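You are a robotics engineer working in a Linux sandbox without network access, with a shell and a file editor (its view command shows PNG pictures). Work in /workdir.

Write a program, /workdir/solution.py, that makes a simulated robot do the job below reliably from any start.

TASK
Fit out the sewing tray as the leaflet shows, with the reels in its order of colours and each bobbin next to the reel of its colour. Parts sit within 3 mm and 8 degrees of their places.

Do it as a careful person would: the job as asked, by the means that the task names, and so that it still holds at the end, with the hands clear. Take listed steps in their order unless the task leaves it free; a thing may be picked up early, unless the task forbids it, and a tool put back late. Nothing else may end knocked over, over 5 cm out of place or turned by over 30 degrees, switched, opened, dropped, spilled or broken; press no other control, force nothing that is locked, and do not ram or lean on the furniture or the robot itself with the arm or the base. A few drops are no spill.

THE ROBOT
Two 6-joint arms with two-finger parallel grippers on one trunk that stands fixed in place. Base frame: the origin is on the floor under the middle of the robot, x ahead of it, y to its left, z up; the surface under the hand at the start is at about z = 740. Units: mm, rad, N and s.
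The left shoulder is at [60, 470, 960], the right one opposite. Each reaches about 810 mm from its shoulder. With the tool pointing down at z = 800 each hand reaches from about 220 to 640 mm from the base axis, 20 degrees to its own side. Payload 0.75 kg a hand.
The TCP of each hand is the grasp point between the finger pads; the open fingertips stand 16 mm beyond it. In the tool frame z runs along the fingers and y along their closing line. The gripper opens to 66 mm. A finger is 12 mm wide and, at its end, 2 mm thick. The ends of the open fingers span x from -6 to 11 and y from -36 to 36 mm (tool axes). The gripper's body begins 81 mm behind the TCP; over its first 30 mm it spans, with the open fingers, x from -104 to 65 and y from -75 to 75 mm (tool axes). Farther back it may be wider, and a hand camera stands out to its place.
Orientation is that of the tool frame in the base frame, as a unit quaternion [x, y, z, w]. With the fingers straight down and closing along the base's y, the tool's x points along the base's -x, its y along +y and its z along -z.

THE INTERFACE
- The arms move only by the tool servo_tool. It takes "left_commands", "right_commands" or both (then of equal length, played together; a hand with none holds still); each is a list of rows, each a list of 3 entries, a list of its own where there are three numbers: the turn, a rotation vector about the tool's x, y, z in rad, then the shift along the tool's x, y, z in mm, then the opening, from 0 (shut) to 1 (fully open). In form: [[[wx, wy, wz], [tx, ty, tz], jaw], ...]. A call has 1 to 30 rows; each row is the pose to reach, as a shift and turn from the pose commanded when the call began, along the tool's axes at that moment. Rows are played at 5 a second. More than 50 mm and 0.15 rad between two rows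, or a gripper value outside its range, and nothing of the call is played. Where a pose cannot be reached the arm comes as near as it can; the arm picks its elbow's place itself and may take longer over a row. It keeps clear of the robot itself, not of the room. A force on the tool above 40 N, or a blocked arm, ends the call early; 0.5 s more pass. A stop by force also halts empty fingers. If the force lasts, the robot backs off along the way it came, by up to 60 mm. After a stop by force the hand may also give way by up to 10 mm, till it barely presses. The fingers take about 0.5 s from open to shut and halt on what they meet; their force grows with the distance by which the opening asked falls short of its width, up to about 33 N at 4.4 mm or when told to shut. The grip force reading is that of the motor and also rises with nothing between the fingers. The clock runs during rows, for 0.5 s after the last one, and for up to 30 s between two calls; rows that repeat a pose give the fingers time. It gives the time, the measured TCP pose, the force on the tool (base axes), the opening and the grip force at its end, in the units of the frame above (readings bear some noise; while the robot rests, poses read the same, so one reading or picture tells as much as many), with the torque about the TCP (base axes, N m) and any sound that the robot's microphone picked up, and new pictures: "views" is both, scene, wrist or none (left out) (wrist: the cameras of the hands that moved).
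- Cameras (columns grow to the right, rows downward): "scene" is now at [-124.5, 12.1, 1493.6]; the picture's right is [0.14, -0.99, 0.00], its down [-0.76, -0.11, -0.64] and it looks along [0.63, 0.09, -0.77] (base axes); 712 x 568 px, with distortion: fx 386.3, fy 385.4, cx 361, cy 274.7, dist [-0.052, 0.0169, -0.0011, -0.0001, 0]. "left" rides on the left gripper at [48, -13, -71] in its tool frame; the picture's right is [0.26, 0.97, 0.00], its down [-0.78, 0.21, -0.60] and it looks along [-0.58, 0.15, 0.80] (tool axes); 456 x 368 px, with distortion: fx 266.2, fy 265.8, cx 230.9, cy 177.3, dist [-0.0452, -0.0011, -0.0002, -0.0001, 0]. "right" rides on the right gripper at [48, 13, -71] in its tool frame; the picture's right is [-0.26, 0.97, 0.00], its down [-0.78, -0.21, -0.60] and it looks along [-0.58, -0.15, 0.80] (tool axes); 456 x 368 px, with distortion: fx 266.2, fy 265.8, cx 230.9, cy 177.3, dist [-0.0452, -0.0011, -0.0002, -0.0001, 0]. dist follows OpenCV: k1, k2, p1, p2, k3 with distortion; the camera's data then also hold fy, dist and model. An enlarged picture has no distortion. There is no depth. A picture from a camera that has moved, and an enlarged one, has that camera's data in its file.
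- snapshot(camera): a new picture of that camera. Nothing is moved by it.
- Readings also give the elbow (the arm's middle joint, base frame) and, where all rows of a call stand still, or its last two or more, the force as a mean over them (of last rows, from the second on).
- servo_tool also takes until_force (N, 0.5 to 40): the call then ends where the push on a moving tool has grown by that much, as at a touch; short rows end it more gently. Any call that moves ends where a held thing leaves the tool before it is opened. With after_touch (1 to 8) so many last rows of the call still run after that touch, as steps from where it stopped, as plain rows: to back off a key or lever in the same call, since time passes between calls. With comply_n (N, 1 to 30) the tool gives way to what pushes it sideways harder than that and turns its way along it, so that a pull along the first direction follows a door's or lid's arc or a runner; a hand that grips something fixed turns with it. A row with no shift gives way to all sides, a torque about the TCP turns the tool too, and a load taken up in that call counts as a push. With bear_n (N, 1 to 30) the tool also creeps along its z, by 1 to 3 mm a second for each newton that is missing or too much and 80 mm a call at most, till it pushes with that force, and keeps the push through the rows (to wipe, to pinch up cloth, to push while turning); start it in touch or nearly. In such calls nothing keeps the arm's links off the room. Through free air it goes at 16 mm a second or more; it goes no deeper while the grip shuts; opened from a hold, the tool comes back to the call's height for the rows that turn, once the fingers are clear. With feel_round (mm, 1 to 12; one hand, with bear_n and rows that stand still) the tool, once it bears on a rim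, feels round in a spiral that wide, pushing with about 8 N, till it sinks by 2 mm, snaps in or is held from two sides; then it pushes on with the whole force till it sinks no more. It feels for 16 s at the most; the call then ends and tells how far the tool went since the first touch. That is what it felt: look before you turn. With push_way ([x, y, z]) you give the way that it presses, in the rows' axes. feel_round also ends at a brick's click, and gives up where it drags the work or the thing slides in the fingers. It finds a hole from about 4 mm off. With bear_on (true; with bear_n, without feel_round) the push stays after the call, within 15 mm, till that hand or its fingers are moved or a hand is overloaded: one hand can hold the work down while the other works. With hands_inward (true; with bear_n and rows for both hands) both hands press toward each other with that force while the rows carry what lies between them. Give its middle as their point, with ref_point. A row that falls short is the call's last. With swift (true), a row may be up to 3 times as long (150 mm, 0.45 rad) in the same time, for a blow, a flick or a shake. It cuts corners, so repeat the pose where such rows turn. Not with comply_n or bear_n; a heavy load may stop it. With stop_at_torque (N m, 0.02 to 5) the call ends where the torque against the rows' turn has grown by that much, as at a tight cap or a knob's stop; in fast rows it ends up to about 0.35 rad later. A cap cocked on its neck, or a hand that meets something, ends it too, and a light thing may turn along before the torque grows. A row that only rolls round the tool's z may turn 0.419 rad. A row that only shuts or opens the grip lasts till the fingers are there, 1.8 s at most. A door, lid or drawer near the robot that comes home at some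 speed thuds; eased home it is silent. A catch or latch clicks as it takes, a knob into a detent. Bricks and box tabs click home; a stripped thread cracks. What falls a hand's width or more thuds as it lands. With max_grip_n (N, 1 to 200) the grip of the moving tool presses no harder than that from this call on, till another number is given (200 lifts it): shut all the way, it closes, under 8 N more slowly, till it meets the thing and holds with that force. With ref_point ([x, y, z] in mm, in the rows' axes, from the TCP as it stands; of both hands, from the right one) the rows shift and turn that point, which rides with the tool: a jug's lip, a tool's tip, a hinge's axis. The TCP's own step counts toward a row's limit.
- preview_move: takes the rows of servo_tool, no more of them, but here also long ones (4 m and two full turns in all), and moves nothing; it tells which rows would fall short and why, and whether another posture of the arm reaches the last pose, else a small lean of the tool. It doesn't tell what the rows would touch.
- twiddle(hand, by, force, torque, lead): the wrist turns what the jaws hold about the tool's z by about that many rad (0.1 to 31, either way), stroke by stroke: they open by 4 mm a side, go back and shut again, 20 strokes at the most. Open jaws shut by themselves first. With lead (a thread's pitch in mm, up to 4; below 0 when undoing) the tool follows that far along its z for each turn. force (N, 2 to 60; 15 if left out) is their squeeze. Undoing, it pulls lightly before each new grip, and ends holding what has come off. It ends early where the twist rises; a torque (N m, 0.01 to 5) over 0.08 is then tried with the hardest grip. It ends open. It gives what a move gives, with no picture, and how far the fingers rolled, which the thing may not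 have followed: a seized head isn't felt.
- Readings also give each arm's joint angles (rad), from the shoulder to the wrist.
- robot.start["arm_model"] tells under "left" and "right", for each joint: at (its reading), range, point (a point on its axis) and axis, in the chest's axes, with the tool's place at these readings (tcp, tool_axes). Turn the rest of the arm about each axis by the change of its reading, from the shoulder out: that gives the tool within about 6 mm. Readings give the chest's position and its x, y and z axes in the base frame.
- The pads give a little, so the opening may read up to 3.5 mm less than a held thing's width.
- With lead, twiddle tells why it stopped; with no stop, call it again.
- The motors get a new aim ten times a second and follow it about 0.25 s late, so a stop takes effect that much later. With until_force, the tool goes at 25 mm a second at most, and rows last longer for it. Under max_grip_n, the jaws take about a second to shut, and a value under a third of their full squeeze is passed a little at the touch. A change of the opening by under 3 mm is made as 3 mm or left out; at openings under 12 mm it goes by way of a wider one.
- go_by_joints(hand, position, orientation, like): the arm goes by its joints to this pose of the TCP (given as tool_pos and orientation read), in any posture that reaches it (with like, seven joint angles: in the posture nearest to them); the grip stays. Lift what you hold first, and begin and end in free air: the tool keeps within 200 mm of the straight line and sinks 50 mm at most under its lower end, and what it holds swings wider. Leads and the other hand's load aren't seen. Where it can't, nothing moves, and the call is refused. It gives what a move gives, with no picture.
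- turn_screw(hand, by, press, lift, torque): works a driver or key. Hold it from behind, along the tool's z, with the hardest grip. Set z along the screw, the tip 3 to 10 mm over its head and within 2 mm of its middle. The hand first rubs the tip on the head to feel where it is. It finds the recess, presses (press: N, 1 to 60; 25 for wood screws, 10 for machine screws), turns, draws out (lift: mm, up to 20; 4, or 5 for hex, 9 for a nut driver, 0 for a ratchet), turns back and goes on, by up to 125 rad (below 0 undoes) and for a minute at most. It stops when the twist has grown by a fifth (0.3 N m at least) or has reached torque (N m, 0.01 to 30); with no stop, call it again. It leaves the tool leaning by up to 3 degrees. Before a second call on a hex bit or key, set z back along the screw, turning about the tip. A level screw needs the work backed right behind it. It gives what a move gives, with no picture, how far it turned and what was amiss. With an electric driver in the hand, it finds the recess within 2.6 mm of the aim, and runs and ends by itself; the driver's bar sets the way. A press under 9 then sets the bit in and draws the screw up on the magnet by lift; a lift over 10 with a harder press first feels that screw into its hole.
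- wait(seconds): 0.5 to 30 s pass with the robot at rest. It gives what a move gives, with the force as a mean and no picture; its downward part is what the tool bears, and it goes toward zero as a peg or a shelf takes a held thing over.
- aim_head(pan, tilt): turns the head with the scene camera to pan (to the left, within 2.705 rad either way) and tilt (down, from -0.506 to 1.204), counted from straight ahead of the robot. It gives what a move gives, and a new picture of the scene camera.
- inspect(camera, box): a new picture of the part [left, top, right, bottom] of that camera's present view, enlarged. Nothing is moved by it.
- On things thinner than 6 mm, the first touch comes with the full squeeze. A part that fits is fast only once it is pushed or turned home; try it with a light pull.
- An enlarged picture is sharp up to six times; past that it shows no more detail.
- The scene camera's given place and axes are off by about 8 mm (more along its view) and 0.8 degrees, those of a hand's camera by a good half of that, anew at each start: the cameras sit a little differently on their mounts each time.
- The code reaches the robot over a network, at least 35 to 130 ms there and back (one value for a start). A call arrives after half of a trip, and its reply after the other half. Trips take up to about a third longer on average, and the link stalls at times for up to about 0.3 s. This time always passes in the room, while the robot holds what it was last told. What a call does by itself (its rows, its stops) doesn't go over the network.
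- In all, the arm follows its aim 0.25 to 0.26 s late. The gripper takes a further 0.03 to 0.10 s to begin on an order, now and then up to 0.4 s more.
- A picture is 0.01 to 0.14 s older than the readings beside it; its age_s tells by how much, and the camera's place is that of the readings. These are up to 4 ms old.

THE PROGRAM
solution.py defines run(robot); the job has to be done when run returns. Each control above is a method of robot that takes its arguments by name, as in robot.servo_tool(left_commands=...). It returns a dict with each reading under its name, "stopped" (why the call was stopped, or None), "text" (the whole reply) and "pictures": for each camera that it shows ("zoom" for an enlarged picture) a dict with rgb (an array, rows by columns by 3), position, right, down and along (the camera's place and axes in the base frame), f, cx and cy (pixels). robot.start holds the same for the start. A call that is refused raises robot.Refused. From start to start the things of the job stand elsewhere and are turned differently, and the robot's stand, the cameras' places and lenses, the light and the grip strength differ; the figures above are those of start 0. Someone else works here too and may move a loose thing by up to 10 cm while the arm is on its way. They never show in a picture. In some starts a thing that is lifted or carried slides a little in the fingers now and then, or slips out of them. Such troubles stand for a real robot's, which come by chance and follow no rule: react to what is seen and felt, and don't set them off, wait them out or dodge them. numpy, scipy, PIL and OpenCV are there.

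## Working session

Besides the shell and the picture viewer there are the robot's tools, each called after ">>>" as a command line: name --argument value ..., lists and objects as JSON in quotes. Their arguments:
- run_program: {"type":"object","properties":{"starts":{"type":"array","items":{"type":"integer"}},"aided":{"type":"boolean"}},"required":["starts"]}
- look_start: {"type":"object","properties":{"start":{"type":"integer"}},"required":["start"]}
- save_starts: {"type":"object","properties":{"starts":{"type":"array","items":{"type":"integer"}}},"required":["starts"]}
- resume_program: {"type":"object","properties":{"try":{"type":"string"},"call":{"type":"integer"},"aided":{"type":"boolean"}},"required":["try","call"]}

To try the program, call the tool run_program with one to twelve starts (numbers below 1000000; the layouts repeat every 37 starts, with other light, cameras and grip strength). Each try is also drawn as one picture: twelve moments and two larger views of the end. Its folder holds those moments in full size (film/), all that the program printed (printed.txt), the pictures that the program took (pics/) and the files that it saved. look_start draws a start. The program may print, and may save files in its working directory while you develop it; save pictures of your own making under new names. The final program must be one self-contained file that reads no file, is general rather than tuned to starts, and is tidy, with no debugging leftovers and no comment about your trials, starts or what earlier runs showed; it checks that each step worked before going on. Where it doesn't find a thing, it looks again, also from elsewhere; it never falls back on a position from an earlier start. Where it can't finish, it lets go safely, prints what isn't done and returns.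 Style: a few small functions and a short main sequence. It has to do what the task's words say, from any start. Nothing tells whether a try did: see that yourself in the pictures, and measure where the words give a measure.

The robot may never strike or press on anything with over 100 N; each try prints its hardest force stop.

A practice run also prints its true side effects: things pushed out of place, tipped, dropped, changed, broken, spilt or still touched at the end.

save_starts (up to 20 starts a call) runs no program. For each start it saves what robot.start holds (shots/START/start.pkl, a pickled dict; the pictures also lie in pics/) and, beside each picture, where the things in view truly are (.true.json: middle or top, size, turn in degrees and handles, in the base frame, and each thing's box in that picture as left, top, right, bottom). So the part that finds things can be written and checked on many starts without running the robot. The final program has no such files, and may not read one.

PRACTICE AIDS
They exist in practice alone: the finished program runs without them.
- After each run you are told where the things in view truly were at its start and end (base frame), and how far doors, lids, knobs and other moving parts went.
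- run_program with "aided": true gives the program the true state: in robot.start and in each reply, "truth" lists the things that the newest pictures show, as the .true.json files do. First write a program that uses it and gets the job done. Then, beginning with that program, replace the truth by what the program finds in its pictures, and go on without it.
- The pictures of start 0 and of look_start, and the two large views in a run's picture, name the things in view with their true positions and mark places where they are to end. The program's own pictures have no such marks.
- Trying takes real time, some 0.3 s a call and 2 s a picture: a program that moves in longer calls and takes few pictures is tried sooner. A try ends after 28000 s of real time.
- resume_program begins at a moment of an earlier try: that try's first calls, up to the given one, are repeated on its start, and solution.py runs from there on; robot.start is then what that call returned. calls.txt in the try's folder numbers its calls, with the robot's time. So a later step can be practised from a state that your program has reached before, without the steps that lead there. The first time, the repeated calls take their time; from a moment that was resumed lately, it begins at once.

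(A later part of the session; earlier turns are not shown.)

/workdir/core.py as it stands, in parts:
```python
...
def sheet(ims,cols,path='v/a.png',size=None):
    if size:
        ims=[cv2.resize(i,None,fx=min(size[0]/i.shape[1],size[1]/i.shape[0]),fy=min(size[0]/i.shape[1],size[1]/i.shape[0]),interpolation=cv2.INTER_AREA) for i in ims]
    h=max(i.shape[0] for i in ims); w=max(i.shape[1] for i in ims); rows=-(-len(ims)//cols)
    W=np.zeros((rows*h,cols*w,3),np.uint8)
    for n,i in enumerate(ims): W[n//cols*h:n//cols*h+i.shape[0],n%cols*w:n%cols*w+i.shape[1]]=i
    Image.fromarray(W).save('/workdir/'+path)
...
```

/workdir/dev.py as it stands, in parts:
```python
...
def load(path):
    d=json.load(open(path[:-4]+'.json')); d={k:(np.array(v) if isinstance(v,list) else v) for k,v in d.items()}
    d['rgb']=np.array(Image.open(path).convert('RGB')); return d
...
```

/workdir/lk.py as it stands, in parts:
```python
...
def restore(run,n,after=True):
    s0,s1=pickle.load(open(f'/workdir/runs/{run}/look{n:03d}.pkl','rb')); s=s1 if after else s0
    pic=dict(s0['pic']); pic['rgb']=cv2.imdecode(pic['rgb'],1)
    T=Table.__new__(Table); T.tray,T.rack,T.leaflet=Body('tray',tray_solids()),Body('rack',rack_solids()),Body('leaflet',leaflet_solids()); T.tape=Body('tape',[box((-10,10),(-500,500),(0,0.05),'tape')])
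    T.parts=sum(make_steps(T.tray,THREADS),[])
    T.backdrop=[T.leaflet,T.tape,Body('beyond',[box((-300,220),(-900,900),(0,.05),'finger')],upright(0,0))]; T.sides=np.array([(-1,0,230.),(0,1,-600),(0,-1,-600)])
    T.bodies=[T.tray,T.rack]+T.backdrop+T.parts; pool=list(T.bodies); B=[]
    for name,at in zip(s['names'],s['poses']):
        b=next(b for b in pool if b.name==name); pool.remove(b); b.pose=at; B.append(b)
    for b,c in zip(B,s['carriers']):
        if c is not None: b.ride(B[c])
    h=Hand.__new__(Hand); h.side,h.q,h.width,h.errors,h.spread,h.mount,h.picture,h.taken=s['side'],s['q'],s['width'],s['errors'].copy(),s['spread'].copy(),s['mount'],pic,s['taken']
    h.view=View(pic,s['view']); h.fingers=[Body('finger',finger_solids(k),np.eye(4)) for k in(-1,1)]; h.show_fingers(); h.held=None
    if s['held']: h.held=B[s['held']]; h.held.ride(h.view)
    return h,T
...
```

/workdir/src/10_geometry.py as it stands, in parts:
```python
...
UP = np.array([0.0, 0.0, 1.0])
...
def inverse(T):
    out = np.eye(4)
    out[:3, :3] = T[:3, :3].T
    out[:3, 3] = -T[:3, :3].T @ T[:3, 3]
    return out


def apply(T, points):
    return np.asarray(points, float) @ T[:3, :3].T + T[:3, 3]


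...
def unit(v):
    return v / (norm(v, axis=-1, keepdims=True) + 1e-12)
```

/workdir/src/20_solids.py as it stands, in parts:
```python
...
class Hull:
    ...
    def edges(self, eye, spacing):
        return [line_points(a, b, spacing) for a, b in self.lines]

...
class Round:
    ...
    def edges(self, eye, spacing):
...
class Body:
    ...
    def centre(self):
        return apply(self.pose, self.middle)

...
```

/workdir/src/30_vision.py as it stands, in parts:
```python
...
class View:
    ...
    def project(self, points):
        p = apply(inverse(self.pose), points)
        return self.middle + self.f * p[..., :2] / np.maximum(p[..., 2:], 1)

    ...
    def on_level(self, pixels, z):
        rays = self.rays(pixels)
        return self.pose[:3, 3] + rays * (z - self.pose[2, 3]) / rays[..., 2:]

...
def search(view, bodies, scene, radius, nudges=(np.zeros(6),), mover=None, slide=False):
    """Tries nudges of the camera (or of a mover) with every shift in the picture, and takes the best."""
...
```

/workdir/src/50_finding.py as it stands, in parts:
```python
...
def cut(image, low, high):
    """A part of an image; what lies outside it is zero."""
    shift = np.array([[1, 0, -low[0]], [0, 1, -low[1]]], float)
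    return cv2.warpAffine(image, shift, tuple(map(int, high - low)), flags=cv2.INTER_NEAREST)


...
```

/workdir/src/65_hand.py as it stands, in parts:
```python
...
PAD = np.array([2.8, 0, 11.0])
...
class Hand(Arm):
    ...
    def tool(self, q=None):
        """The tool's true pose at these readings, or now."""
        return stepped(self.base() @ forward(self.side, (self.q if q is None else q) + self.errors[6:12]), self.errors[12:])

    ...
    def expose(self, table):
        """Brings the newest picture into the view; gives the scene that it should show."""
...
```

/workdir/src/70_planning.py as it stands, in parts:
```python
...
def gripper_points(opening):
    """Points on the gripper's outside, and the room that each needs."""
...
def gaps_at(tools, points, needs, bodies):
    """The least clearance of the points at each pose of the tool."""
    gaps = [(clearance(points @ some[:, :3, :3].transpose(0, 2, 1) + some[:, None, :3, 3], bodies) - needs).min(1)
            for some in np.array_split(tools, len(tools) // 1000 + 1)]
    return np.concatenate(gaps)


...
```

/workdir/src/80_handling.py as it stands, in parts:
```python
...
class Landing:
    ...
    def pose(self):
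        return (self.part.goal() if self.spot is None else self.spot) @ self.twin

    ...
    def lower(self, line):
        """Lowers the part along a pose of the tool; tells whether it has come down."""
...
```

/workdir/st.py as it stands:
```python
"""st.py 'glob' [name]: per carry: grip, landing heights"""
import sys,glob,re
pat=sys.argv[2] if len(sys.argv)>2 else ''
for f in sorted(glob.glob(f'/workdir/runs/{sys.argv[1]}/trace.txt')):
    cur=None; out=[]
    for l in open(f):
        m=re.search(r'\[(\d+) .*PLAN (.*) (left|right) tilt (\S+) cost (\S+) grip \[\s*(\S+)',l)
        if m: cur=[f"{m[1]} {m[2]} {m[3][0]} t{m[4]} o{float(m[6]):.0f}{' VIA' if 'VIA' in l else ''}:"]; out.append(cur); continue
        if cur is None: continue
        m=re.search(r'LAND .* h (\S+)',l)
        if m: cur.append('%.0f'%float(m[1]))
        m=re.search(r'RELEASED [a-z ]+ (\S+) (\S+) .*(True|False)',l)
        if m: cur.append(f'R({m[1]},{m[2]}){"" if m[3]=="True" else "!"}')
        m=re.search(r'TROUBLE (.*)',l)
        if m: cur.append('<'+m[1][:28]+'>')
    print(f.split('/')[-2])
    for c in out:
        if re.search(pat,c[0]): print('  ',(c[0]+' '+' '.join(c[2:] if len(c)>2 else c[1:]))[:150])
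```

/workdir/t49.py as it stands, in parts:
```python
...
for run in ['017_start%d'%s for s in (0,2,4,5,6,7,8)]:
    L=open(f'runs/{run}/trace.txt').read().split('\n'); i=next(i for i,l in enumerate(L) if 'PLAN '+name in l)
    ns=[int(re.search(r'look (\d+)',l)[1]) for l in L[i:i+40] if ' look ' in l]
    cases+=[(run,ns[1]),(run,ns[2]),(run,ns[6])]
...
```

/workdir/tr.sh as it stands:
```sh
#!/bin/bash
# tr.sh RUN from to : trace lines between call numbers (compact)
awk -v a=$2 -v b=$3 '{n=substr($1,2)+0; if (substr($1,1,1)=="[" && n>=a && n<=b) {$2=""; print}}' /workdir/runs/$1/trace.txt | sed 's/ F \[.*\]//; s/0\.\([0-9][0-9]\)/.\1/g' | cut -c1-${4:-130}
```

View /workdir/v/a.png

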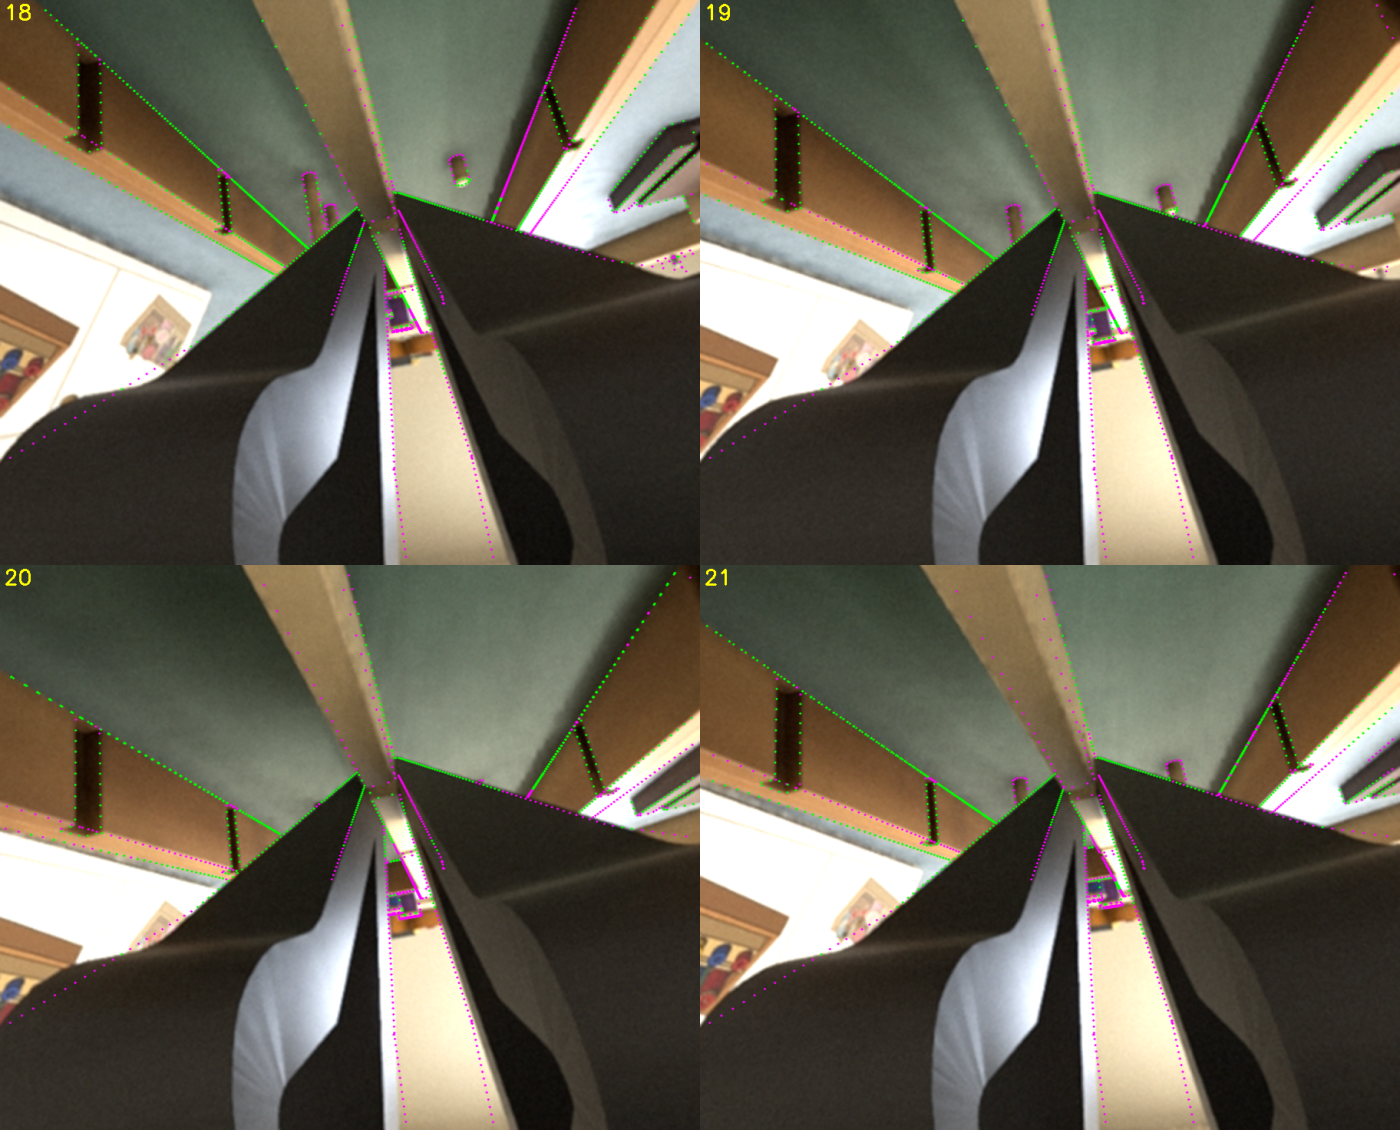

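```bash
cd /workdir && export OMP_NUM_THREADS=1 && cat t51.py | head -20; python3 t51.py 023_start3 64 73 | cut -c1-170; ./tr.sh 023_start33 547 570 110 | grep -v held; python3 lk.py 023_start33 r222 r223 r224 r225 r231 r232
```

```text
from core import *
import sys
run,a,b=sys.argv[1],int(sys.argv[2]),int(sys.argv[3])
L=pickle.load(open(f'runs/{run}/calls.pkl','rb'))
prev=None
for i in range(a,b+1):
    name,k,r=L[i-1]
    side=next((s for s in SIDE if s+'_commands' in k),None)
    if not side: print(i,name); continue
    q=read_joints(r,side); c=k[side+'_commands']
    print(i,len(c),'q',(q*1000).round(0).astype(int),'last',np.round(c[-1][1],1),(np.array(c[-1][0])*1000).round(0),'pos',r[side+'_tool_pos'],'t %.1f'%r['clock'])
64 11 q [  339  1127   688   776  1187 -1531] last [ 0.3 -0.1  0.5] [0. 1. 0.] pos [609.8, -138.9, 816.5] t 158.1
65 snapshot
66 4 q [  339  1156   674   777  1180 -1534] last [ 6.1 -2.3  8.4] [ 8. -1. -8.] pos [609.6, -138.8, 802.7] t 160.0
67 snapshot
68 5 q [  340  1196   642   782  1161 -1552] last [12.6 -2.7 10.8] [ 4. -3. -2.] pos [613.4, -137.5, 788.7] t 162.2
69 snapshot
70 4 q [  340  1210   590   780  1175 -1546] last [ 0.  -3.6  1.8] [ 3. -5. -6.] pos [619.5, -134.8, 796.9] t 164.0
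71 snapshot
72 7 q [  340  1175   593   771  1211 -1508] last [-45.4  -7.1 -44.3] [ 30. -13. -38.] pos [617.0, -134.8, 817.1] t 166.5
73 snapshot
[547  look 220 r corr -0.1 0.0 -0.4 | 1 2 -1 trat:.38 lond:.54 shod:.57 shod:.60 yelr:.59 grer:.90 purr:.77 ra
[547  RELEASED canister -0.8 1.9 -0.0 | 0 -0 -0 True
[547  PLAN thimble right tilt -20 cost 0.1 grip [ 0. -0. 13.07] from [365.5 -79.49 740. ]
[551  look 221 r corr 0.4 -0.1 -0.0 | -0 1 -0 trat:.35 thit:.61 neec:.93
[553  reach 2 miss 0.7 -0.4 0.0 -1.0 | -0 2 -3 run-in 0 w 30.2
[554  look 222 r corr 0.0 0.0 0.1 | 0 0 0 thit:.78 neec:.94
[555  reach 1 miss 1.0 -1.0 -0.3 0.3 | 2 2 -2 run-in 6 w 30.2
[556  look 223 r corr -0.0 -0.0 0.0 | -0 0 -0 thit:.71 neec:1.00
[558  look 224 r corr 0.0 0.0 0.0 | -0 -0 0 thit:.45
[564  look 225 r corr 0.2 0.1 0.1 | -0 1 1 trat:.47 racr:.86 lond:.50 shod:.80 shod:.43 rair:.52 greb:.71 purb
[564  LAND thimble h 41.5 err -1.5 2.0 41.5 | 3 3 -4
[566  reach 2 miss 0.8 0.1 0.7 1.1 | -0 5 -0 run-in 0 w 15.8
[567  look 226 r corr 0.2 -0.0 -0.0 | 0 0 0 trat:.51 racr:.88 lond:.42 shod:.88 shod:.43 rair:.50 greb:1.00 pu
[567  LAND thimble h 27.3 err -1.1 0.5 27.3 | 6 1 0
[567  ATTEMPT thimble [0. 0.]
```

View /workdir/v/a.png

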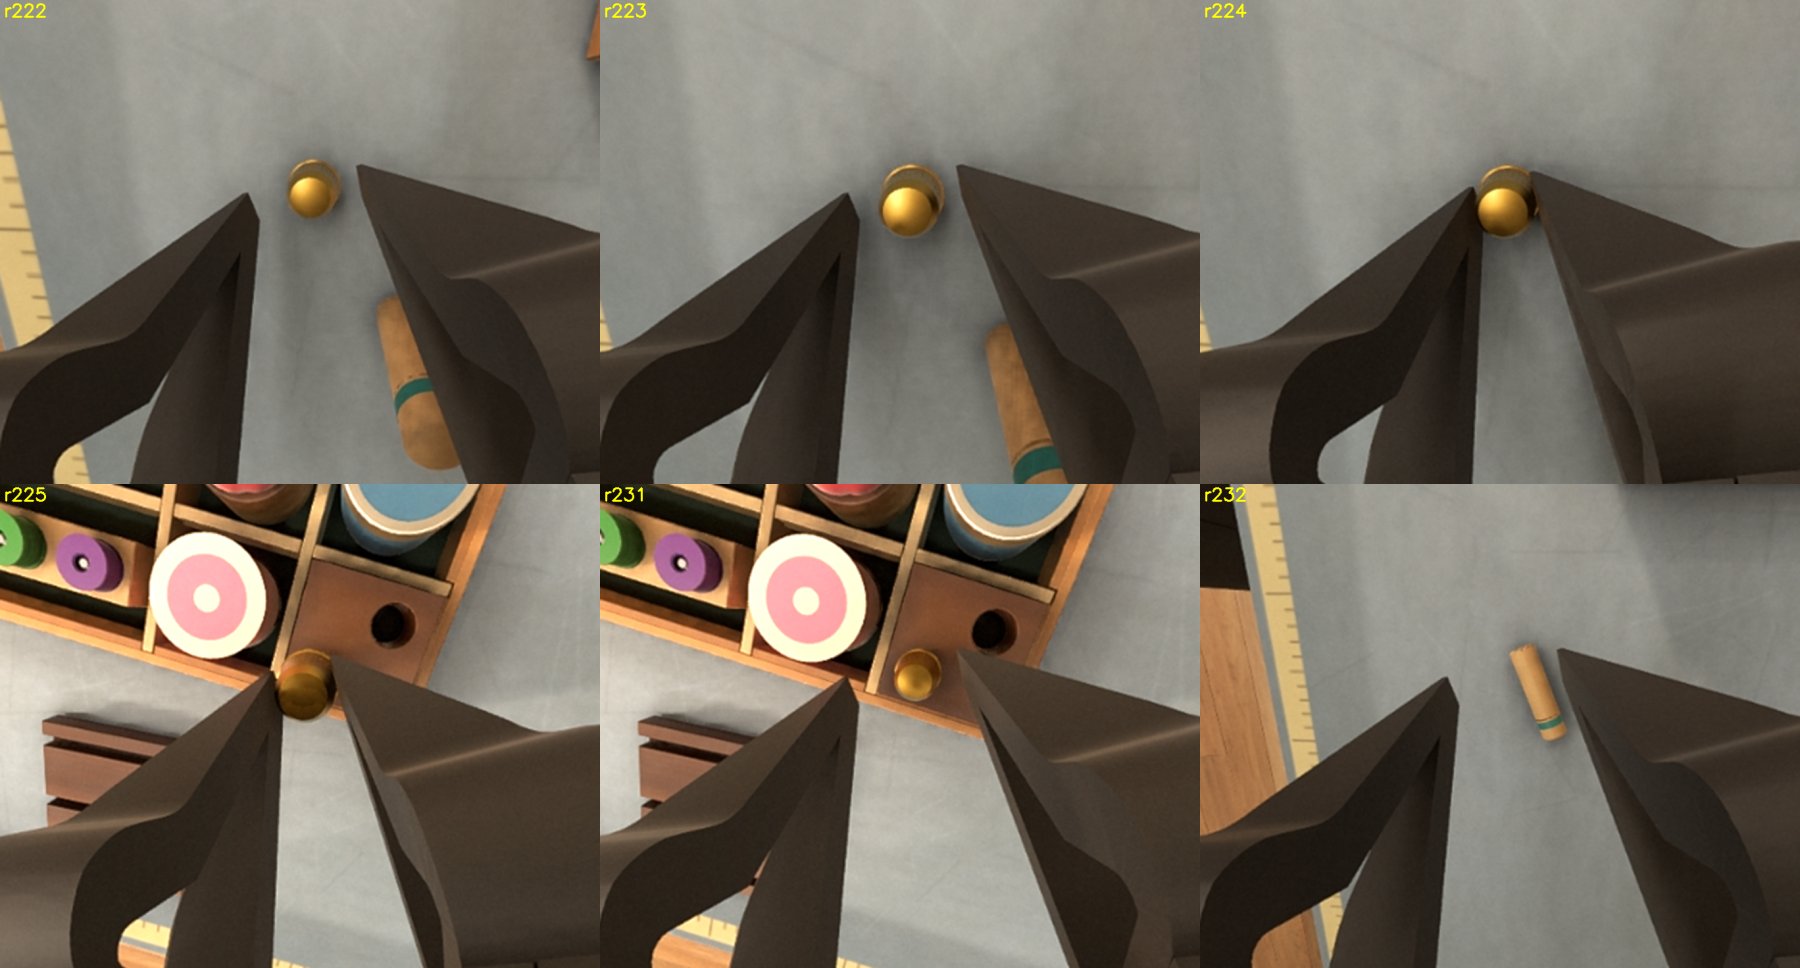

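```bash
cd /workdir && export OMP_NUM_THREADS=1 && python3 - <<'E'
from lk import *
h,T=restore('023_start33',232); print('ends',h.view.on_level(np.array([(245,126),(267,192.)]),748)[:,:2])
for n in (222,223,224):
    h,T=restore('023_start33',n); p=T.parts[-1]
    print(n,'case',p.pose[:2,3],'top in tool',apply(inverse(h.tool()),apply(p.pose,(0,0,58.6))),'w',h.width,'gap',[gaps_at(h.tool()[None],*gripper_points(w),[p]).round(1) for w in (h.width,16)], 'tool',h.tool()[:3,3],h.tool()[:3,1])
E
python3 t51.py 023_start33 554 564 | cut -c1-170; cat runs/023_start33/calls.txt | sed -n 556,560p | cut -c1-200; tail -5 runs/023_start33/printed.txt
```

```text
ends [[ 400.61 -131.38]
 [ 421.3  -186.84]]
222 case [ 398.42 -128.8 ] top in tool [-42.14  19.67 -31.77] w 30.2 gap [array([14.]), array([14.])] tool [366.26 -85.18 783.26] [0.97 0.26 0.  ]
223 case [ 398.5  -128.88] top in tool [-34.93  20.34 -51.05] w 30.2 gap [array([6.3]), array([6.3])] tool [365.65 -85.62 762.69] [ 0.97  0.26 -0.  ]
224 case [ 398.5  -128.88] top in tool [-34.73  20.36 -51.33] w 15.8 gap [array([6.]), array([6.])] tool [365.7  -85.64 762.4 ] [ 0.97  0.26 -0.  ]
554 snapshot
555 11 q [ 767  706 1599  438  749 1763] last [-6.2  0.9 19.8] [-1.  1. -2.] pos [371.7, -89.3, 759.1] t 1039.3
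556 snapshot
557 3 q [ 767  707 1600  440  747 1761] last [-0.   0.3  0.1] [-1. -1.  1.] pos [371.7, -89.3, 758.8] t 1040.6
558 snapshot
559 14 q [ 768  548 1564  365  918 1866] last [ 36.4   5.9 -98.5] [-46.  21. -13.] pos [374.6, -87.6, 841.1] t 1044.1
560 snapshot
561 23 q [ 814  679 1312  173  970  291] last [13.1 43.1 26.9] [   52.  -145. -1762.] pos [413.9, -53.9, 839.6] t 1049.5
562 23 q [  860   813  1061   -17  1026 -1290] last [-43.9  12.    7.8] [  178.    21. -1734.] pos [449.0, -22.5, 839.5] t 1054.7
563 22 q [  900   927   846  -187  1072 -2670] last [ -5.7 -35.6   4.5] [   -3.   165. -1486.] pos [476.1, 2.2, 843.9] t 1059.6
564 snapshot
556 1039.3 s snapshot
557 1040.6 s servo_tool
558 1040.6 s snapshot
559 1044.1 s servo_tool
560 1044.2 s snapshot
needle case: it is not where it should be
Not done: needle case
```

```bash
cd /workdir
grep -l -E "left the tool|slipped" runs/0[12]*/trace.txt; for f in $(grep -l -E "left the tool|slipped" runs/0[12]*/trace.txt); do echo == $f; n=$(grep -n -m1 -E "left the tool|slipped" $f | cut -d: -f1); sed -n "$((n-14)),$((n+1))p" $f | grep -E "PLAN|LAND|STOP|TROUB|reach" | cut -c1-170; done; echo; for r in 014 016 017 019 020 023; do echo $r $(cat runs/${r}_*/trace.txt | grep -c PLAN); done
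```

```text
runs/014_start3/trace.txt
runs/017_start5/trace.txt
runs/019_start11/trace.txt
runs/020_start21/trace.txt
== runs/014_start3/trace.txt
[867 1448s]     LAND ribbon h -2.8 err -0.2 -1.6 -2.9 | -5 -2 -1 F [-5.6 -3.7  2.6] w 41.5
[871 1455s] PLAN block right tilt 10 cost 4.6 grip [-0.    0.   32.98] from [ 640.49 -290.25  740.  ] VIA [ 320. -180.]
[875 1462s]   reach 1 miss 1.6 1.3 0.6 1.1 | 3 -3 -1 run-in 0 w 66.0
[877 1464s]   reach 1 miss 1.0 -0.9 0.3 0.2 | 3 2 -1 run-in 0 w 66.0
[884 1477s] STOPPED servo_tool stopped in row 12 (right hand): the held thing left the tool; the commanded pose is now the measured one | clock: 1736.6 left_tool_pos: [29
[884 1477s] TROUBLE the arm was stopped: stopped in row 12 (right hand): the held thing left the tool; the commanded pose is now the measured one
== runs/017_start5/trace.txt
[653 1204s] PLAN pincushion right tilt 40 cost 3.4 grip [ 0.   -0.   34.58] from [595.58 -65.19 747.  ] 
[657 1211s]   reach 1 miss 2.2 2.0 0.1 1.4 | 8 3 -7 run-in 0 w 59.2
[660 1217s]   reach 2 miss 1.8 0.2 1.7 0.1 | 3 -4 3 run-in 0 w 59.2
[662 1219s]   reach 1 miss 1.5 0.7 -1.3 0.9 | 5 0 -2 run-in 0 w 59.2
[666 1232s] STOPPED servo_tool stopped in row 13 (right hand): the held thing left the tool; the commanded pose is now the measured one | clock: 1297.8 left_tool_pos: [29
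[666 1232s] TROUBLE the arm stopped: stopped in row 13 (right hand): the held thing left the tool; the commanded pose is now the measured one
== runs/019_start11/trace.txt
[344 748s]     LAND short divider h 17.1 err -8.4 -1.1 10.8 | -4 104 1 F [-13.9 -12.3  14.9] w 4.0
[346 751s]     LAND short divider h 41.7 err -9.6 -2.5 35.3 | -4 105 -10 F [ 0.  -0.8 -2.5] w 3.8
[346 751s] TROUBLE it does not go in
[360 777s]     LAND short divider h 85.3 err 0.1 -0.6 84.6 | 7 -11 1 F [-4.1 -1.5  1.1] w 3.8
[361 779s] STOPPED servo_tool stopped in row 9 (right hand): the held thing left the tool; the commanded pose is now the measured one | clock: 714.0 left_tool_pos: [297.2
[361 779s] TROUBLE the arm stopped: stopped in row 9 (right hand): the held thing left the tool; the commanded pose is now the measured one
== runs/020_start21/trace.txt
[468 762s]     LAND long divider h 25.8 err 0.2 -0.7 25.2 | 0 4 -7 F [ 1 -1  1] TRUE [-18.6  -1.1  22.6] tilt 3
[470 764s]     LAND long divider h 21.2 err 0.8 2.9 21.1 | 5 0 2 F [-6  3  2] TRUE [-18.8   3.   18.6] tilt 3
[472 767s]     LAND long divider h 36.7 err 0.0 2.1 34.0 | -1 18 -6 F [ 8 -3 -4] TRUE [-18.8   3.   31.6] tilt 3
[473 770s]   reach 1 miss 3.0 -1.9 -1.2 -0.3 | 4 3 -0 run-in 0 w 3.9
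[478 776s] STOPPED servo_tool stopped in row 6 (left hand): the held thing left the tool; the commanded pose is now the measured one | clock: 993.3 left_tool_pos: [565.8,
[478 776s] TROUBLE the arm stopped: stopped in row 6 (left hand): the held thing left the tool; the commanded pose is now the measured one

014 73
016 6
017 327
019 186
020 22
023 188
```

```bash
cd /workdir && for s in 0 1 6 11 14 21; do python3 st.py "023_start$s" | awk '{n=0; for(i=1;i<=NF;i++) if ($i ~ /^-?[0-9]+$/) n++; if (NR==1 || n>6 || /</ || (/!/ && !/VIA/)) print; else c++} END {print "   "c" clean of "NR-1}'; done; grep -h TRAYLOOK runs/023*/trace.txt | cut -c1-70 | head -20
```

```text
023_start0
   238 purple reel l t-10 o0: 48 37 32 32 29 0 R(0.0,0.0)
   435 pincushion r t30 o0: 36 2 1 R(-1.8,1.7)!
   512 ribbon r t45 o0: 40 4 0 1 R(1.0,2.4)!
   538 ribbon l t10 o-0: 37 3 -2 R(-2.0,-2.3)!
   19 clean of 23
023_start1
   30 long divider r t-20 o-0: 38 38 32 32 19 14 42 38 32 18 1 R(0.0,0.0)
   112 short divider r t-10 o19: 38 39 31 18 2 0 R(0.0,0.0)
   515 ribbon r t-10 o0: 34 4 -1 R(1.4,-1.9)!
   18 clean of 21
023_start6
   125 blue reel l t-40 o-0: 51 38 40 29 3 0 R(0.0,0.0)
   356 rail r t35 o-34: 24 22 18 7 4 1 R(0.0,0.0)
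   419 blue bobbin l t-25 o0: 20 14 10 10 7 25 15 6 -0 R(-0.0,0.0)
   456 yellow bobbin l t-30 o-0: 24 13 10 10 1 2 R(0.0,0.0)
   547 pincushion r t25 o0: 40 3 1 R(-2.5,-0.8)!
   628 ribbon r t10 o-0: 38 1 2 -2 R(-2.5,-0.5)!
   19 clean of 25
023_start11
   118 short divider r t-20 o19: 36 37 32 23 38 36 32 18 0 R(-0.0,0.0)
   692 ribbon r t25 o0: 36 3 -0 R(0.5,-3.8)!
   28 clean of 30
023_start14
   30 long divider r t-10 o0: 41 39 31 20 39 37 32 21 40 37 32 19 1 R(0.0,0.0)
   88 short divider r t10 o-19: 35 39 29 31 23 37 38 31 23 40 38 33 19 0 R(0.0,0.0)
   736 ribbon r t-20 o-0: 36 3 -2 R(-1.7,-1.7)!
   762 ribbon r t20 o0: 35 4 -0 R(3.8,0.4)!
   25 clean of 29
023_start21
   29 long divider l t-40 o-75: 40 33 32 26 38 34 31 31 22 39 35 30 20 7 6 5 R(-0.0,-0.0)
   96 short divider r t-25 o19: 35 37 32 32 21 35 38 33 23 36 40 31 23 35 34 30 20 2 1 R(0.0,-0.0)
   179 short divider r t-20 o19: 36 32 31 19 2 1 R(-0.0,-0.0)
   215 yellow reel l t45 o-0: 48 38 39 29 4 3 1 R(0.0,-0.0)
   254 green reel l t-20 o0 VIA: <it is not where it should be>
   266 blue reel l t-40 o-0: 48 38 38 33 34 27 1 R(0.0,0.0)
   445 rail l t-40 o17: 24 20 18 6 2 2 R(-0.0,-0.0)
   17 clean of 24
[593 1058s]     TRAYLOOK False 0.0 0.0 0.0 | 0 0 0
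[409 737s]     TRAYLOOK False 0.0 0.0 0.0 | 0 0 0
```

```bash
cd /workdir && for s in 0 14 11 6; do echo == $s; awk '/PLAN/{p=($0~/PLAN (ribbon|pincushion|canister)/); if(p) print $4,$5,$7} p&&/LAND|RELEASED/{print "   ",$0}' runs/023_start$s/trace.txt | sed 's/\[[0-9]* [0-9]*s\] *//; s/ F \[.*//; s/LAND [a-z]* //; s/RELEASED [a-z]*/R/' | awk '/^    h/{if ($2<8) printf "%s", " [h"$2" "$4" "$5" "$8" "$9"]"; next} /^    R/{print " R",$2,$3; next} {printf "%s",$0}'; done; ./tr.sh 023_start14 752 790 100 | grep -v "reach\|presence"
```

```text
== 0
pincushion right 30 [h2.0 -0.6 -0.6 -1 -1] [h0.9 -1.8 0.6 4 2] R -1.8 1.7
pincushion left 20 [h1.7 0.7 0.6 0 0] [h0.3 1.4 0.6 1 -5] R 0.3 -0.0
canister right -20 [h3.1 0.3 0.7 2 4] [h0.2 1.9 0.1 -3 -3] R 2.1 -0.1
ribbon right 45 [h3.5 -1.5 0.1 2 -2] [h0.4 0.9 -0.2 -2 -2] [h0.8 0.7 2.5 7 -3] R 1.0 2.4
ribbon left 10 [h3.2 0.4 0.3 -0 -0] [h-1.7 -0.1 0.1 -2 3] R -2.0 -2.3
ribbon left 10 [h1.6 -0.8 -0.9 -3 1] [h-2.4 2.2 2.6 25 -33] R -0.8 -1.0
== 14
pincushion right -10 [h2.9 -0.4 0.7 -0 1] [h0.8 -0.5 0.6 0 1] R -0.7 0.5
canister right -10 [h1.5 0.6 -0.3 0 3] [h0.4 1.2 0.3 3 -1] R 1.1 0.2
ribbon right -20 [h2.8 0.1 -0.2 3 2] [h-1.9 0.9 -1.9 1 -0] R -1.7 -1.7
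ribbon right 20 [h4.5 -1.1 -0.0 0 6] [h-0.1 -1.2 0.1 1 7] R 3.8 0.4
ribbon right 20 [h3.2 -0.9 -0.3 -0 4] [h-2.4 -3.3 -0.6 -10 25] R 1.5 -0.4
== 11
pincushion right -10 [h3.9 0.5 -0.2 3 8] [h0.5 0.8 0.6 3 3] R 1.0 0.4
canister right -20 [h3.3 -0.1 0.7 3 -1] [h0.2 -0.4 0.9 3 -1] R -0.4 0.9
ribbon right 25 [h3.3 0.4 0.6 6 -2] [h-0.2 0.1 0.2 3 -2] R 0.5 -3.8
ribbon left 30 [h4.1 0.9 -1.0 -5 5] [h3.1 0.9 -0.2 -1 -5] [h-0.1 -0.1 0.4 -5 5] R 0.7 1.1
ribbon left -30 [h3.5 -0.1 -0.8 1 1] [h-0.9 -0.1 -0.8 2 1] R -1.2 -0.1
== 6
pincushion right 25 [h2.6 -0.5 -0.4 -3 -8] [h0.7 -1.6 -0.9 -6 -1] R -2.5 -0.8
pincushion right 25 [h3.7 -0.4 0.1 -10 -1] [h0.5 -0.2 -0.2 -11 1] R -0.0 -0.1
canister right -20 [h3.3 -0.5 0.4 -1 -2] [h0.1 -1.0 0.5 -1 1] R -1.3 0.7
ribbon right 10 [h1.2 2.8 1.4 14 -22] [h1.9 -0.2 -0.5 2 -1] [h-1.7 -0.4 0.2 4 0] R -2.5 -0.5
ribbon right -20 [h3.6 -1.0 -0.1 -2 3] [h-1.8 -1.0 -0.0 -2 4] R 0.2 0.2
[754  look 286 r corr 0.3 -0.1 0.1 | -1 0 0 trat:.73 racr:.92 lond:.63 shod:.85 shod:.79 yelr:.75 gr
[754  held .79 -0.0 -0.0 0.0 | -0 -0 0
[754  LAND ribbon h 36.4 err 3.5 0.3 35.2 | 13 -52 -0
[754  ATTEMPT ribbon [0. 0.]
[756  look 287 r corr -0.2 0.2 0.0 | -2 -1 -0 trat:.66 lond:.46 shod:.59 shod:.83 grer:.31 purr:.66 
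[756  held .80 -0.0 -0.0 0.1 | -1 -1 -1
[756  LAND ribbon h 2.8 err 0.1 -0.2 2.8 | 3 2 -9
[758  look 288 r corr 0.2 -0.1 0.0 | -1 -0 -1 trat:.66 lond:.46 shod:.60 shod:.87 grer:.03 purr:.60 
[758  held .81 -0.0 -0.0 0.1 | -2 -1 -1
[758  LAND ribbon h -1.9 err 0.9 -1.9 -1.9 | 1 -0 1
[758  RESULT ribbon True
[760  look 289 r corr 0.0 -0.0 -0.0 | -1 1 -0 trat:.65 racr:1.00 lond:.46 shod:.59 shod:.88 yelr:.00
[762  look 290 r corr -0.2 0.3 -0.1 | -0 -1 -1 trat:.70 racr:.92 lond:.72 shod:.70 shod:.87 blur:.76
[762  RELEASED ribbon -1.7 -1.7 -0.0 | -0 0 0 False
[762  PLAN ribbon right tilt 20 cost 0.1 grip [ 0. -0. 36.07] from [53.68 -45.9 747.4 ]
[765  look 291 r corr 0.3 -1.0 -0.5 | -2 3 -7 trat:.70 lond:.69 shod:.58 shod:.88 rair:.63 greb:.70 
[767  look 292 r corr 0.6 0.1 0.2 | -0 -2 2 trat:.86 lond:.87 shod:.42 shod:.87 rair:.33 purb:.14 pi
[769  look 293 r corr 0.2 0.2 0.1 | 1 -2 0 trat:.82 lond:.91 shod:.71 shod:.83 rair:.24 purb:.08 pin
[771  look 294 r corr 0.0 0.0 0.0 | 0 -1 0 trat:.77 lond:.93 shod:.77 shod:.70 rair:.21 purb:.06 pin
[773  held .74 0.0 -0.0 0.0 | 0 0 -0
[775  look 295 r corr 0.6 -0.2 -0.1 | -1 0 0 trat:.91 lond:.87 shod:.94 shod:.82 rair:.00 purb:.12 c
[775  held .75 -0.0 -0.1 0.0 | -1 -1 0
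[775  LAND ribbon h 69.5 err -0.1 -0.8 69.4 | -5 -2 -1
[777  look 296 r corr -0.2 0.1 0.1 | -1 -1 0 trat:.96 lond:.91 shod:.73 shod:.81 rair:.06 purb:.21 p
[777  held .76 -0.2 -0.0 0.3 | -3 -2 1
[777  LAND ribbon h 35.2 err 0.5 -0.9 35.1 | -7 -2 -2
[777  ATTEMPT ribbon [0. 0.]
[781  look 297 r corr -0.3 -0.3 0.9 | 1 -2 -1 trat:.78 lond:.91 shod:.59 shod:.73 rair:.12 purb:.12 
[781  held .76 -0.2 -0.1 0.3 | -3 -3 1
[781  LAND ribbon h 4.5 err -1.1 -0.0 4.3 | 0 6 -0
[783  look 298 r corr 0.1 -0.1 -0.1 | 0 -0 -0 trat:.72 lond:.92 shod:.66 shod:.58 rair:.14 purb:.11 
[783  held .78 -0.2 -0.1 0.3 | -2 -4 1
[783  LAND ribbon h -0.1 err -1.2 0.1 -0.3 | 1 7 0
[783  RESULT ribbon True
[785  look 299 r corr 0.1 0.2 -0.2 | 1 -0 -2 trat:.81 lond:.86 shod:.64 shod:.68 rair:.19 purb:.11 p
[787  look 300 r corr 0.4 -0.2 -0.1 | -2 3 -2 trat:.89 lond:.82 shod:.62 shod:.90 rair:.66 greb:.38 
[787  RELEASED ribbon 3.8 0.4 -0.0 | 0 -0 -0 False
[787  PLAN ribbon right tilt 20 cost 0.3 grip [ 0. 0. 36.07] from [528.39 -51.35 747.4 ]
[789  look 301 r corr -0.3 -0.3 -0.2 | -1 1 -1 trat:.82 lond:.81 shod:.58 shod:.90 rair:.66 greb:.52
```

```bash
cd /workdir && export OMP_NUM_THREADS=1 && python3 lk.py 023_start14 298 299 300 293; grep -E "look (29[0-9]|30[01]) " runs/023_start14/trace.txt | sed 's/.*look \([0-9]*\).*ribr:\([0-9.]*\).*/\1 \2/' | cut -c1-20 | tr '\n' ';'
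```

```text
290 1.00;291 0.79;292 0.74;293 0.80;294 0.52;[775 1372s]   look 2;[777 1376s]   look 2;[781 1385s]   look 2;[783 1388s]   look 2;299 0.83;300 0.91;301 0.90;
```

View /workdir/v/a.png

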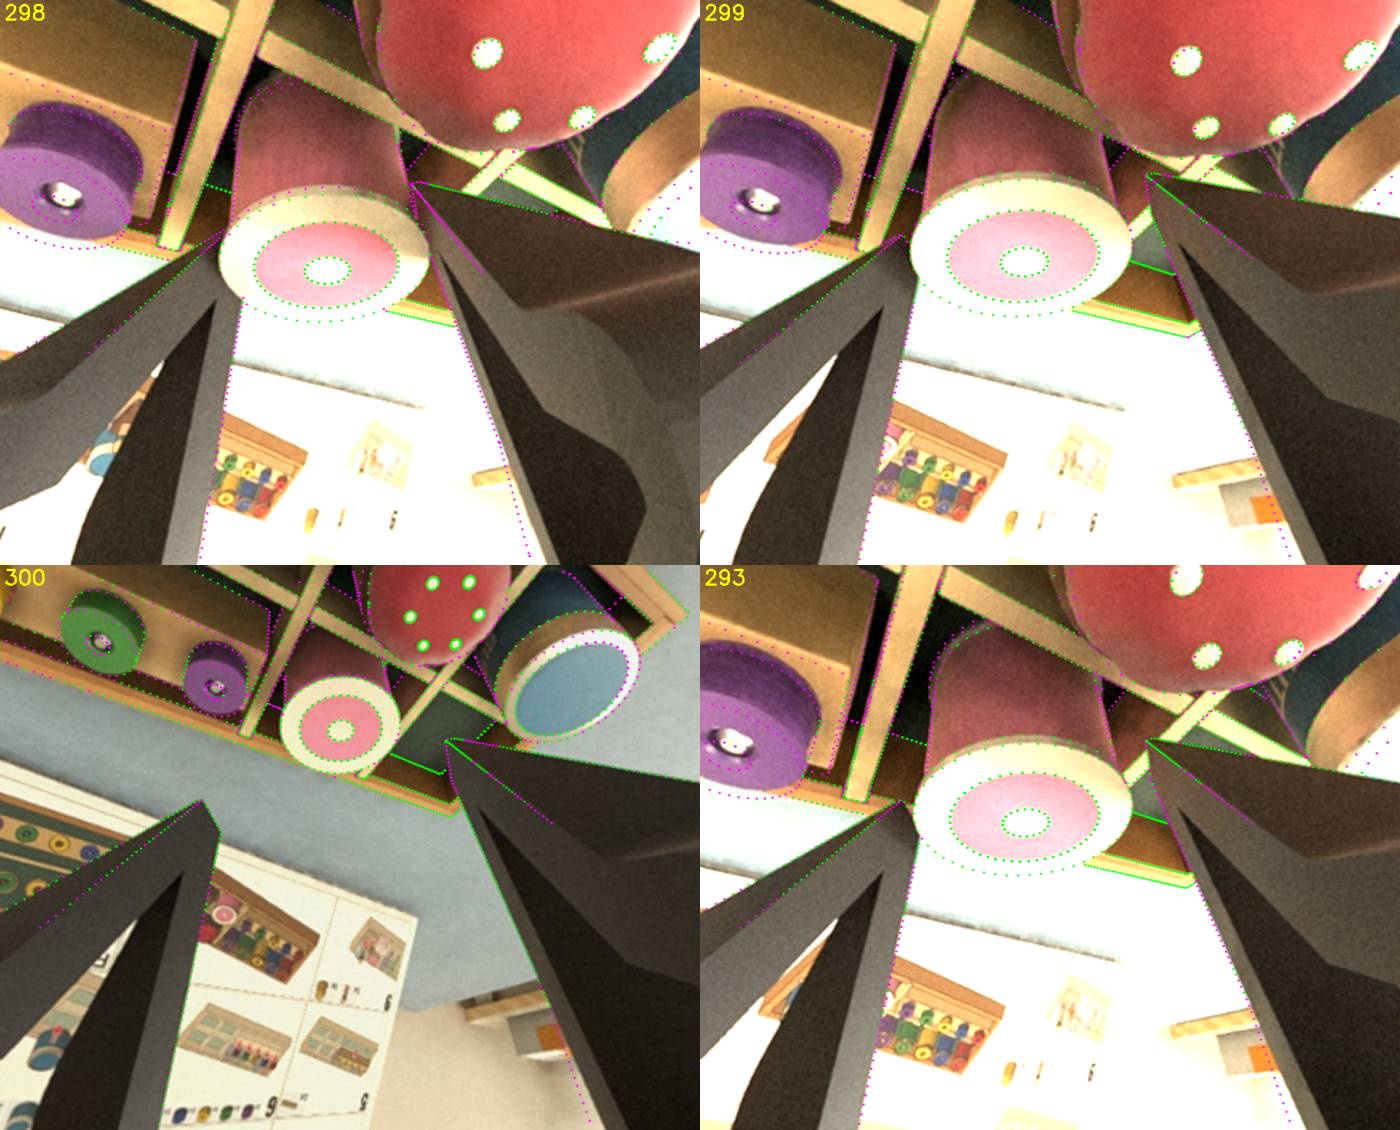

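```bash
cd /workdir && export OMP_NUM_THREADS=1 && cat > t54.py <<'E'
"""per release of tubs: held err, err after opening, err at vantage (tool-aligned horizontal axes), hand motion"""
from lk import *
import re,glob
for f in sorted(glob.glob(f'runs/{sys.argv[1]}/trace.txt')):
    run=f.split('/')[1]; L=open(f).read().split('\n'); looks=[]
    for l in L:
        m=re.search(r' look (\d+) ',l)
        if m: looks.append(int(m[1]))
        if 'PLAN' in l: via='VIA' in l; tilt=re.search(r'tilt (\S+)',l)[1]
        m=re.search(r'RELEASED (%s)'%sys.argv[2],l)
        if m and not via:
            o=[]
            for n in looks[-3:]:
                s=pickle.load(open(f'runs/{run}/look{n:03d}.pkl','rb'))[1]; i=s['names'].index(m[1]); tool=s['view']@inverse(s['mount'])
                if not o: y=unit(tool[:3,1]*(1,1,0)); R=np.array([np.cross(y,UP),y,UP]); t0=tool@pose(PAD); w0=s['width']
                seat={'ribbon':(57.5,-30),'pincushion':(57.5,30),'canister':(117.5,30),'block':(117.5,-30)}[m[1]]
                o.append((R@(s['poses'][i][:3,3]-apply(s['poses'][0],(*seat,7.4)))).round(1))
                if len(o)==2: d=(R@((tool@pose(PAD))[:3,3]-t0[:3,3])).round(1); w=s['width']
            print(run[4:],m[1][:3],'t'+tilt,'held',o[0],'open',(o[1]-o[0])[:2].round(1),'lift',(o[2]-o[1])[:2].round(1),'hand',d,'w',w0,w)
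E
python3 t54.py '023_*' 'ribbon|pincushion|canister' | sort -k2,2 -s | sed 's/  */ /g'
```

```text
start0 can t-20 held [-1.8 -0.6 0. ] open [ 0.1 -0.1] lift [-0.3 0.2] hand [ 2. 0.7 -4.6] w 44.7 59.5
start1 can t-10 held [-0.6 0.4 -0.5] open [-0.1 0.1] lift [-0.1 0.1] hand [0. 0.4 0.1] w 44.6 59.4
start11 can t-20 held [-0.9 -0.1 0.1] open [ 0.1 -0.2] lift [-0.2 0.1] hand [ 1.3 -1.3 -5.8] w 44.6 59.6
start14 can t-10 held [-0.8 0.9 0.4] open [ 0.2 -0.1] lift [-0.1 0.1] hand [ 1.5 -1.6 -5.1] w 44.2 59.4
start21 can t-30 held [-0.1 -0.4 -0.1] open [-0.5 -0.1] lift [0. 0.1] hand [0.4 0.2 0.6] w 44.7 59.7
start33 can t-30 held [-0.6 -0.1 0.1] open [-0.6 -0.3] lift [-0.1 0. ] hand [ 0.1 0.3 -0.2] w 44.3 59.0
start33 can t-30 held [-1.5 -0.6 0.1] open [-0.4 -0.3] lift [0. 0.1] hand [ 0.4 0.4 -0.7] w 44.3 59.4
start6 can t-20 held [-1.1 0.2 0.1] open [-0.2 -0.2] lift [-0.1 0.3] hand [ 0.2 0.4 -0. ] w 44.9 59.8
start0 pin t30 held [0.8 1.9 0.8] open [ 2.1 -0.4] lift [-1.2 0.3] hand [-0.6 0.8 -2.6] w 44.5 58.5
start0 pin t20 held [1.4 0.6 0.2] open [-0.6 -0.4] lift [-0.5 -0.2] hand [-0.9 -0. -2. ] w 44.5 60.3
start1 pin t-30 held [-0.3 1.5 1.8] open [ 0.4 -0.7] lift [-0.2 0.1] hand [-0. 0.1 -0.1] w 44.0 58.1
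start11 pin t-10 held [-0.9 -0.8 0.3] open [0.2 0. ] lift [-0.1 0.1] hand [ 0.3 -0.8 -3. ] w 44.3 58.3
start14 pin t-10 held [-0.4 -0.7 0.7] open [ 0.4 -0.2] lift [-0.3 0.1] hand [ 0.1 -0.3 -2.4] w 44.0 58.0
start21 pin t-35 held [-0.6 0.1 0.7] open [-0.2 -0.1] lift [0.1 0. ] hand [-0.2 -0.1 -0.1] w 44.1 54.1
start33 pin t45 held [ 0.3 0.3 -0.3] open [-0.2 0.3] lift [ 1.1 -0.2] hand [0.2 0.4 0.3] w 44.3 56.2
start6 pin t25 held [1.7 0.4 0.7] open [ 1.5 -0.5] lift [-0.6 0.2] hand [ 0.1 0. -0.2] w 44.3 58.2
start6 pin t25 held [0.4 0. 0.4] open [ 0.4 -0.2] lift [-0.7 0.3] hand [ 0.2 -0. -0.1] w 44.3 58.2
start0 rib t45 held [1.9 1.8 0.7] open [-0.5 0. ] lift [ 0.6 -0.2] hand [ 0.9 0. -0.3] w 42.4 53.3
start0 rib t10 held [ 0. 0.1 -1.7] open [-3.3 -0.3] lift [0.2 0. ] hand [-0.2 0.3 -0.6] w 42.1 53.3
start0 rib t10 held [-1.7 0. -0.1] open [ 0.3 -0.1] lift [0.1 0. ] hand [-0.8 0.1 -4.7] w 42.1 55.1
start1 rib t-10 held [ 0.9 -0.5 -1.7] open [-3.3 0.2] lift [0.1 0.1] hand [-0. -0.3 -0.8] w 42.4 57.2
start1 rib t-10 held [ 0.5 -0.5 -0.5] open [-0.3 0.1] lift [ 0.1 -0.1] hand [-0. 0.3 -1.6] w 42.4 56.4
start11 rib t25 held [ 0.2 -0.1 -0.2] open [-4. 0.7] lift [ 0. -0.1] hand [ 0.4 0.9 -0.5] w 42.2 57.4
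start11 rib t30 held [ 0.2 0.4 -0.2] open [0.7 0.5] lift [0. 0.] hand [-0.2 0.5 -0.4] w 42.2 55.3
start11 rib t-30 held [-0.3 0.7 -0.9] open [ 1.4 -0.1] lift [-0.1 0.1] hand [ 0.7 0.2 -2.2] w 42.1 55.1
start14 rib t-20 held [ 0.3 -2.1 -1.9] open [-2.3 0.7] lift [-0.1 0.2] hand [ 0.2 -0.1 -0.4] w 42.3 57.4
start14 rib t20 held [ 1.1 -0.4 -0.3] open [-5.2 1.3] lift [ 0.3 -0.3] hand [-0.4 0.5 -0.7] w 42.3 57.4
start14 rib t20 held [ 0.4 0.1 -1.7] open [-1.8 0.7] lift [0. 0.] hand [-0.5 0.5 -1.4] w 42.3 53.5
start21 rib t-20 held [ 0.2 -1.2 -2.8] open [-1. 0.6] lift [0. 0.] hand [-0.1 -0.1 -0.3] w 42.0 56.9
start33 rib t30 held [ 1. 0.1 -0.5] open [-0.6 0.4] lift [ 0.4 -0.4] hand [0.2 0.5 0.1] w 42.8 56.9
start6 rib t10 held [-0.3 0.2 -1.7] open [-2.3 0.1] lift [ 0. -0.1] hand [0.2 0.1 0.2] w 42.2 55.2
start6 rib t-20 held [ 0.7 -0.7 -1.9] open [-0.8 0.6] lift [-0.2 0.1] hand [ 0.3 -0.2 -1.3] w 42.0 55.0
```

```bash
cd /workdir && export OMP_NUM_THREADS=1 && python3 - <<'E'
from lk import *
ims=[]
import re
def last3(run,k):
    looks=[];out=[]
    for l in open(f'runs/{run}/trace.txt'):
        m=re.search(r' look (\d+) ',l)
        if m: looks.append(int(m[1]))
        if 'RELEASED ribbon' in l: out.append(looks[-4:-1])
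    return out[k]
for run,k in (('023_start14',1),('023_start11',-3),('023_start1',0)):
    for n in last3(run,k):
        h,T=restore(run,n); sc=h.expose(T); p=T.parts[16]
        h.view.rgb=255*(h.view.rgb/255)**0.6; h.view.gain=np.ones(3)*1.15
        px=h.view.project(p.centre()); im=cv2.resize(h.view.rgb.clip(0,255).astype(np.uint8),None,fx=2.4,fy=2.4,interpolation=cv2.INTER_CUBIC)
        for q in h.view.project(apply(p.pose,np.concatenate([p.solids[i].edges(apply(inverse(p.pose),h.view.pose[:3,3]),6)[j][0] for i,j in((0,0),(0,1),(2,1))]))): cv2.circle(im,tuple((q*2.4+.7).round().astype(int)),1,(0,255,0),-1)
        c=(px*2.4).astype(int); im=cut(im,c-(230,200),c+(230,220)); cv2.putText(im,str(n),(5,25),0,0.9,(255,255,0),2); ims.append(im)
sheet(ims,3)
E
```

```text
<stdin>:14: RuntimeWarning: invalid value encountered in power
<stdin>:15: RuntimeWarning: invalid value encountered in cast
```

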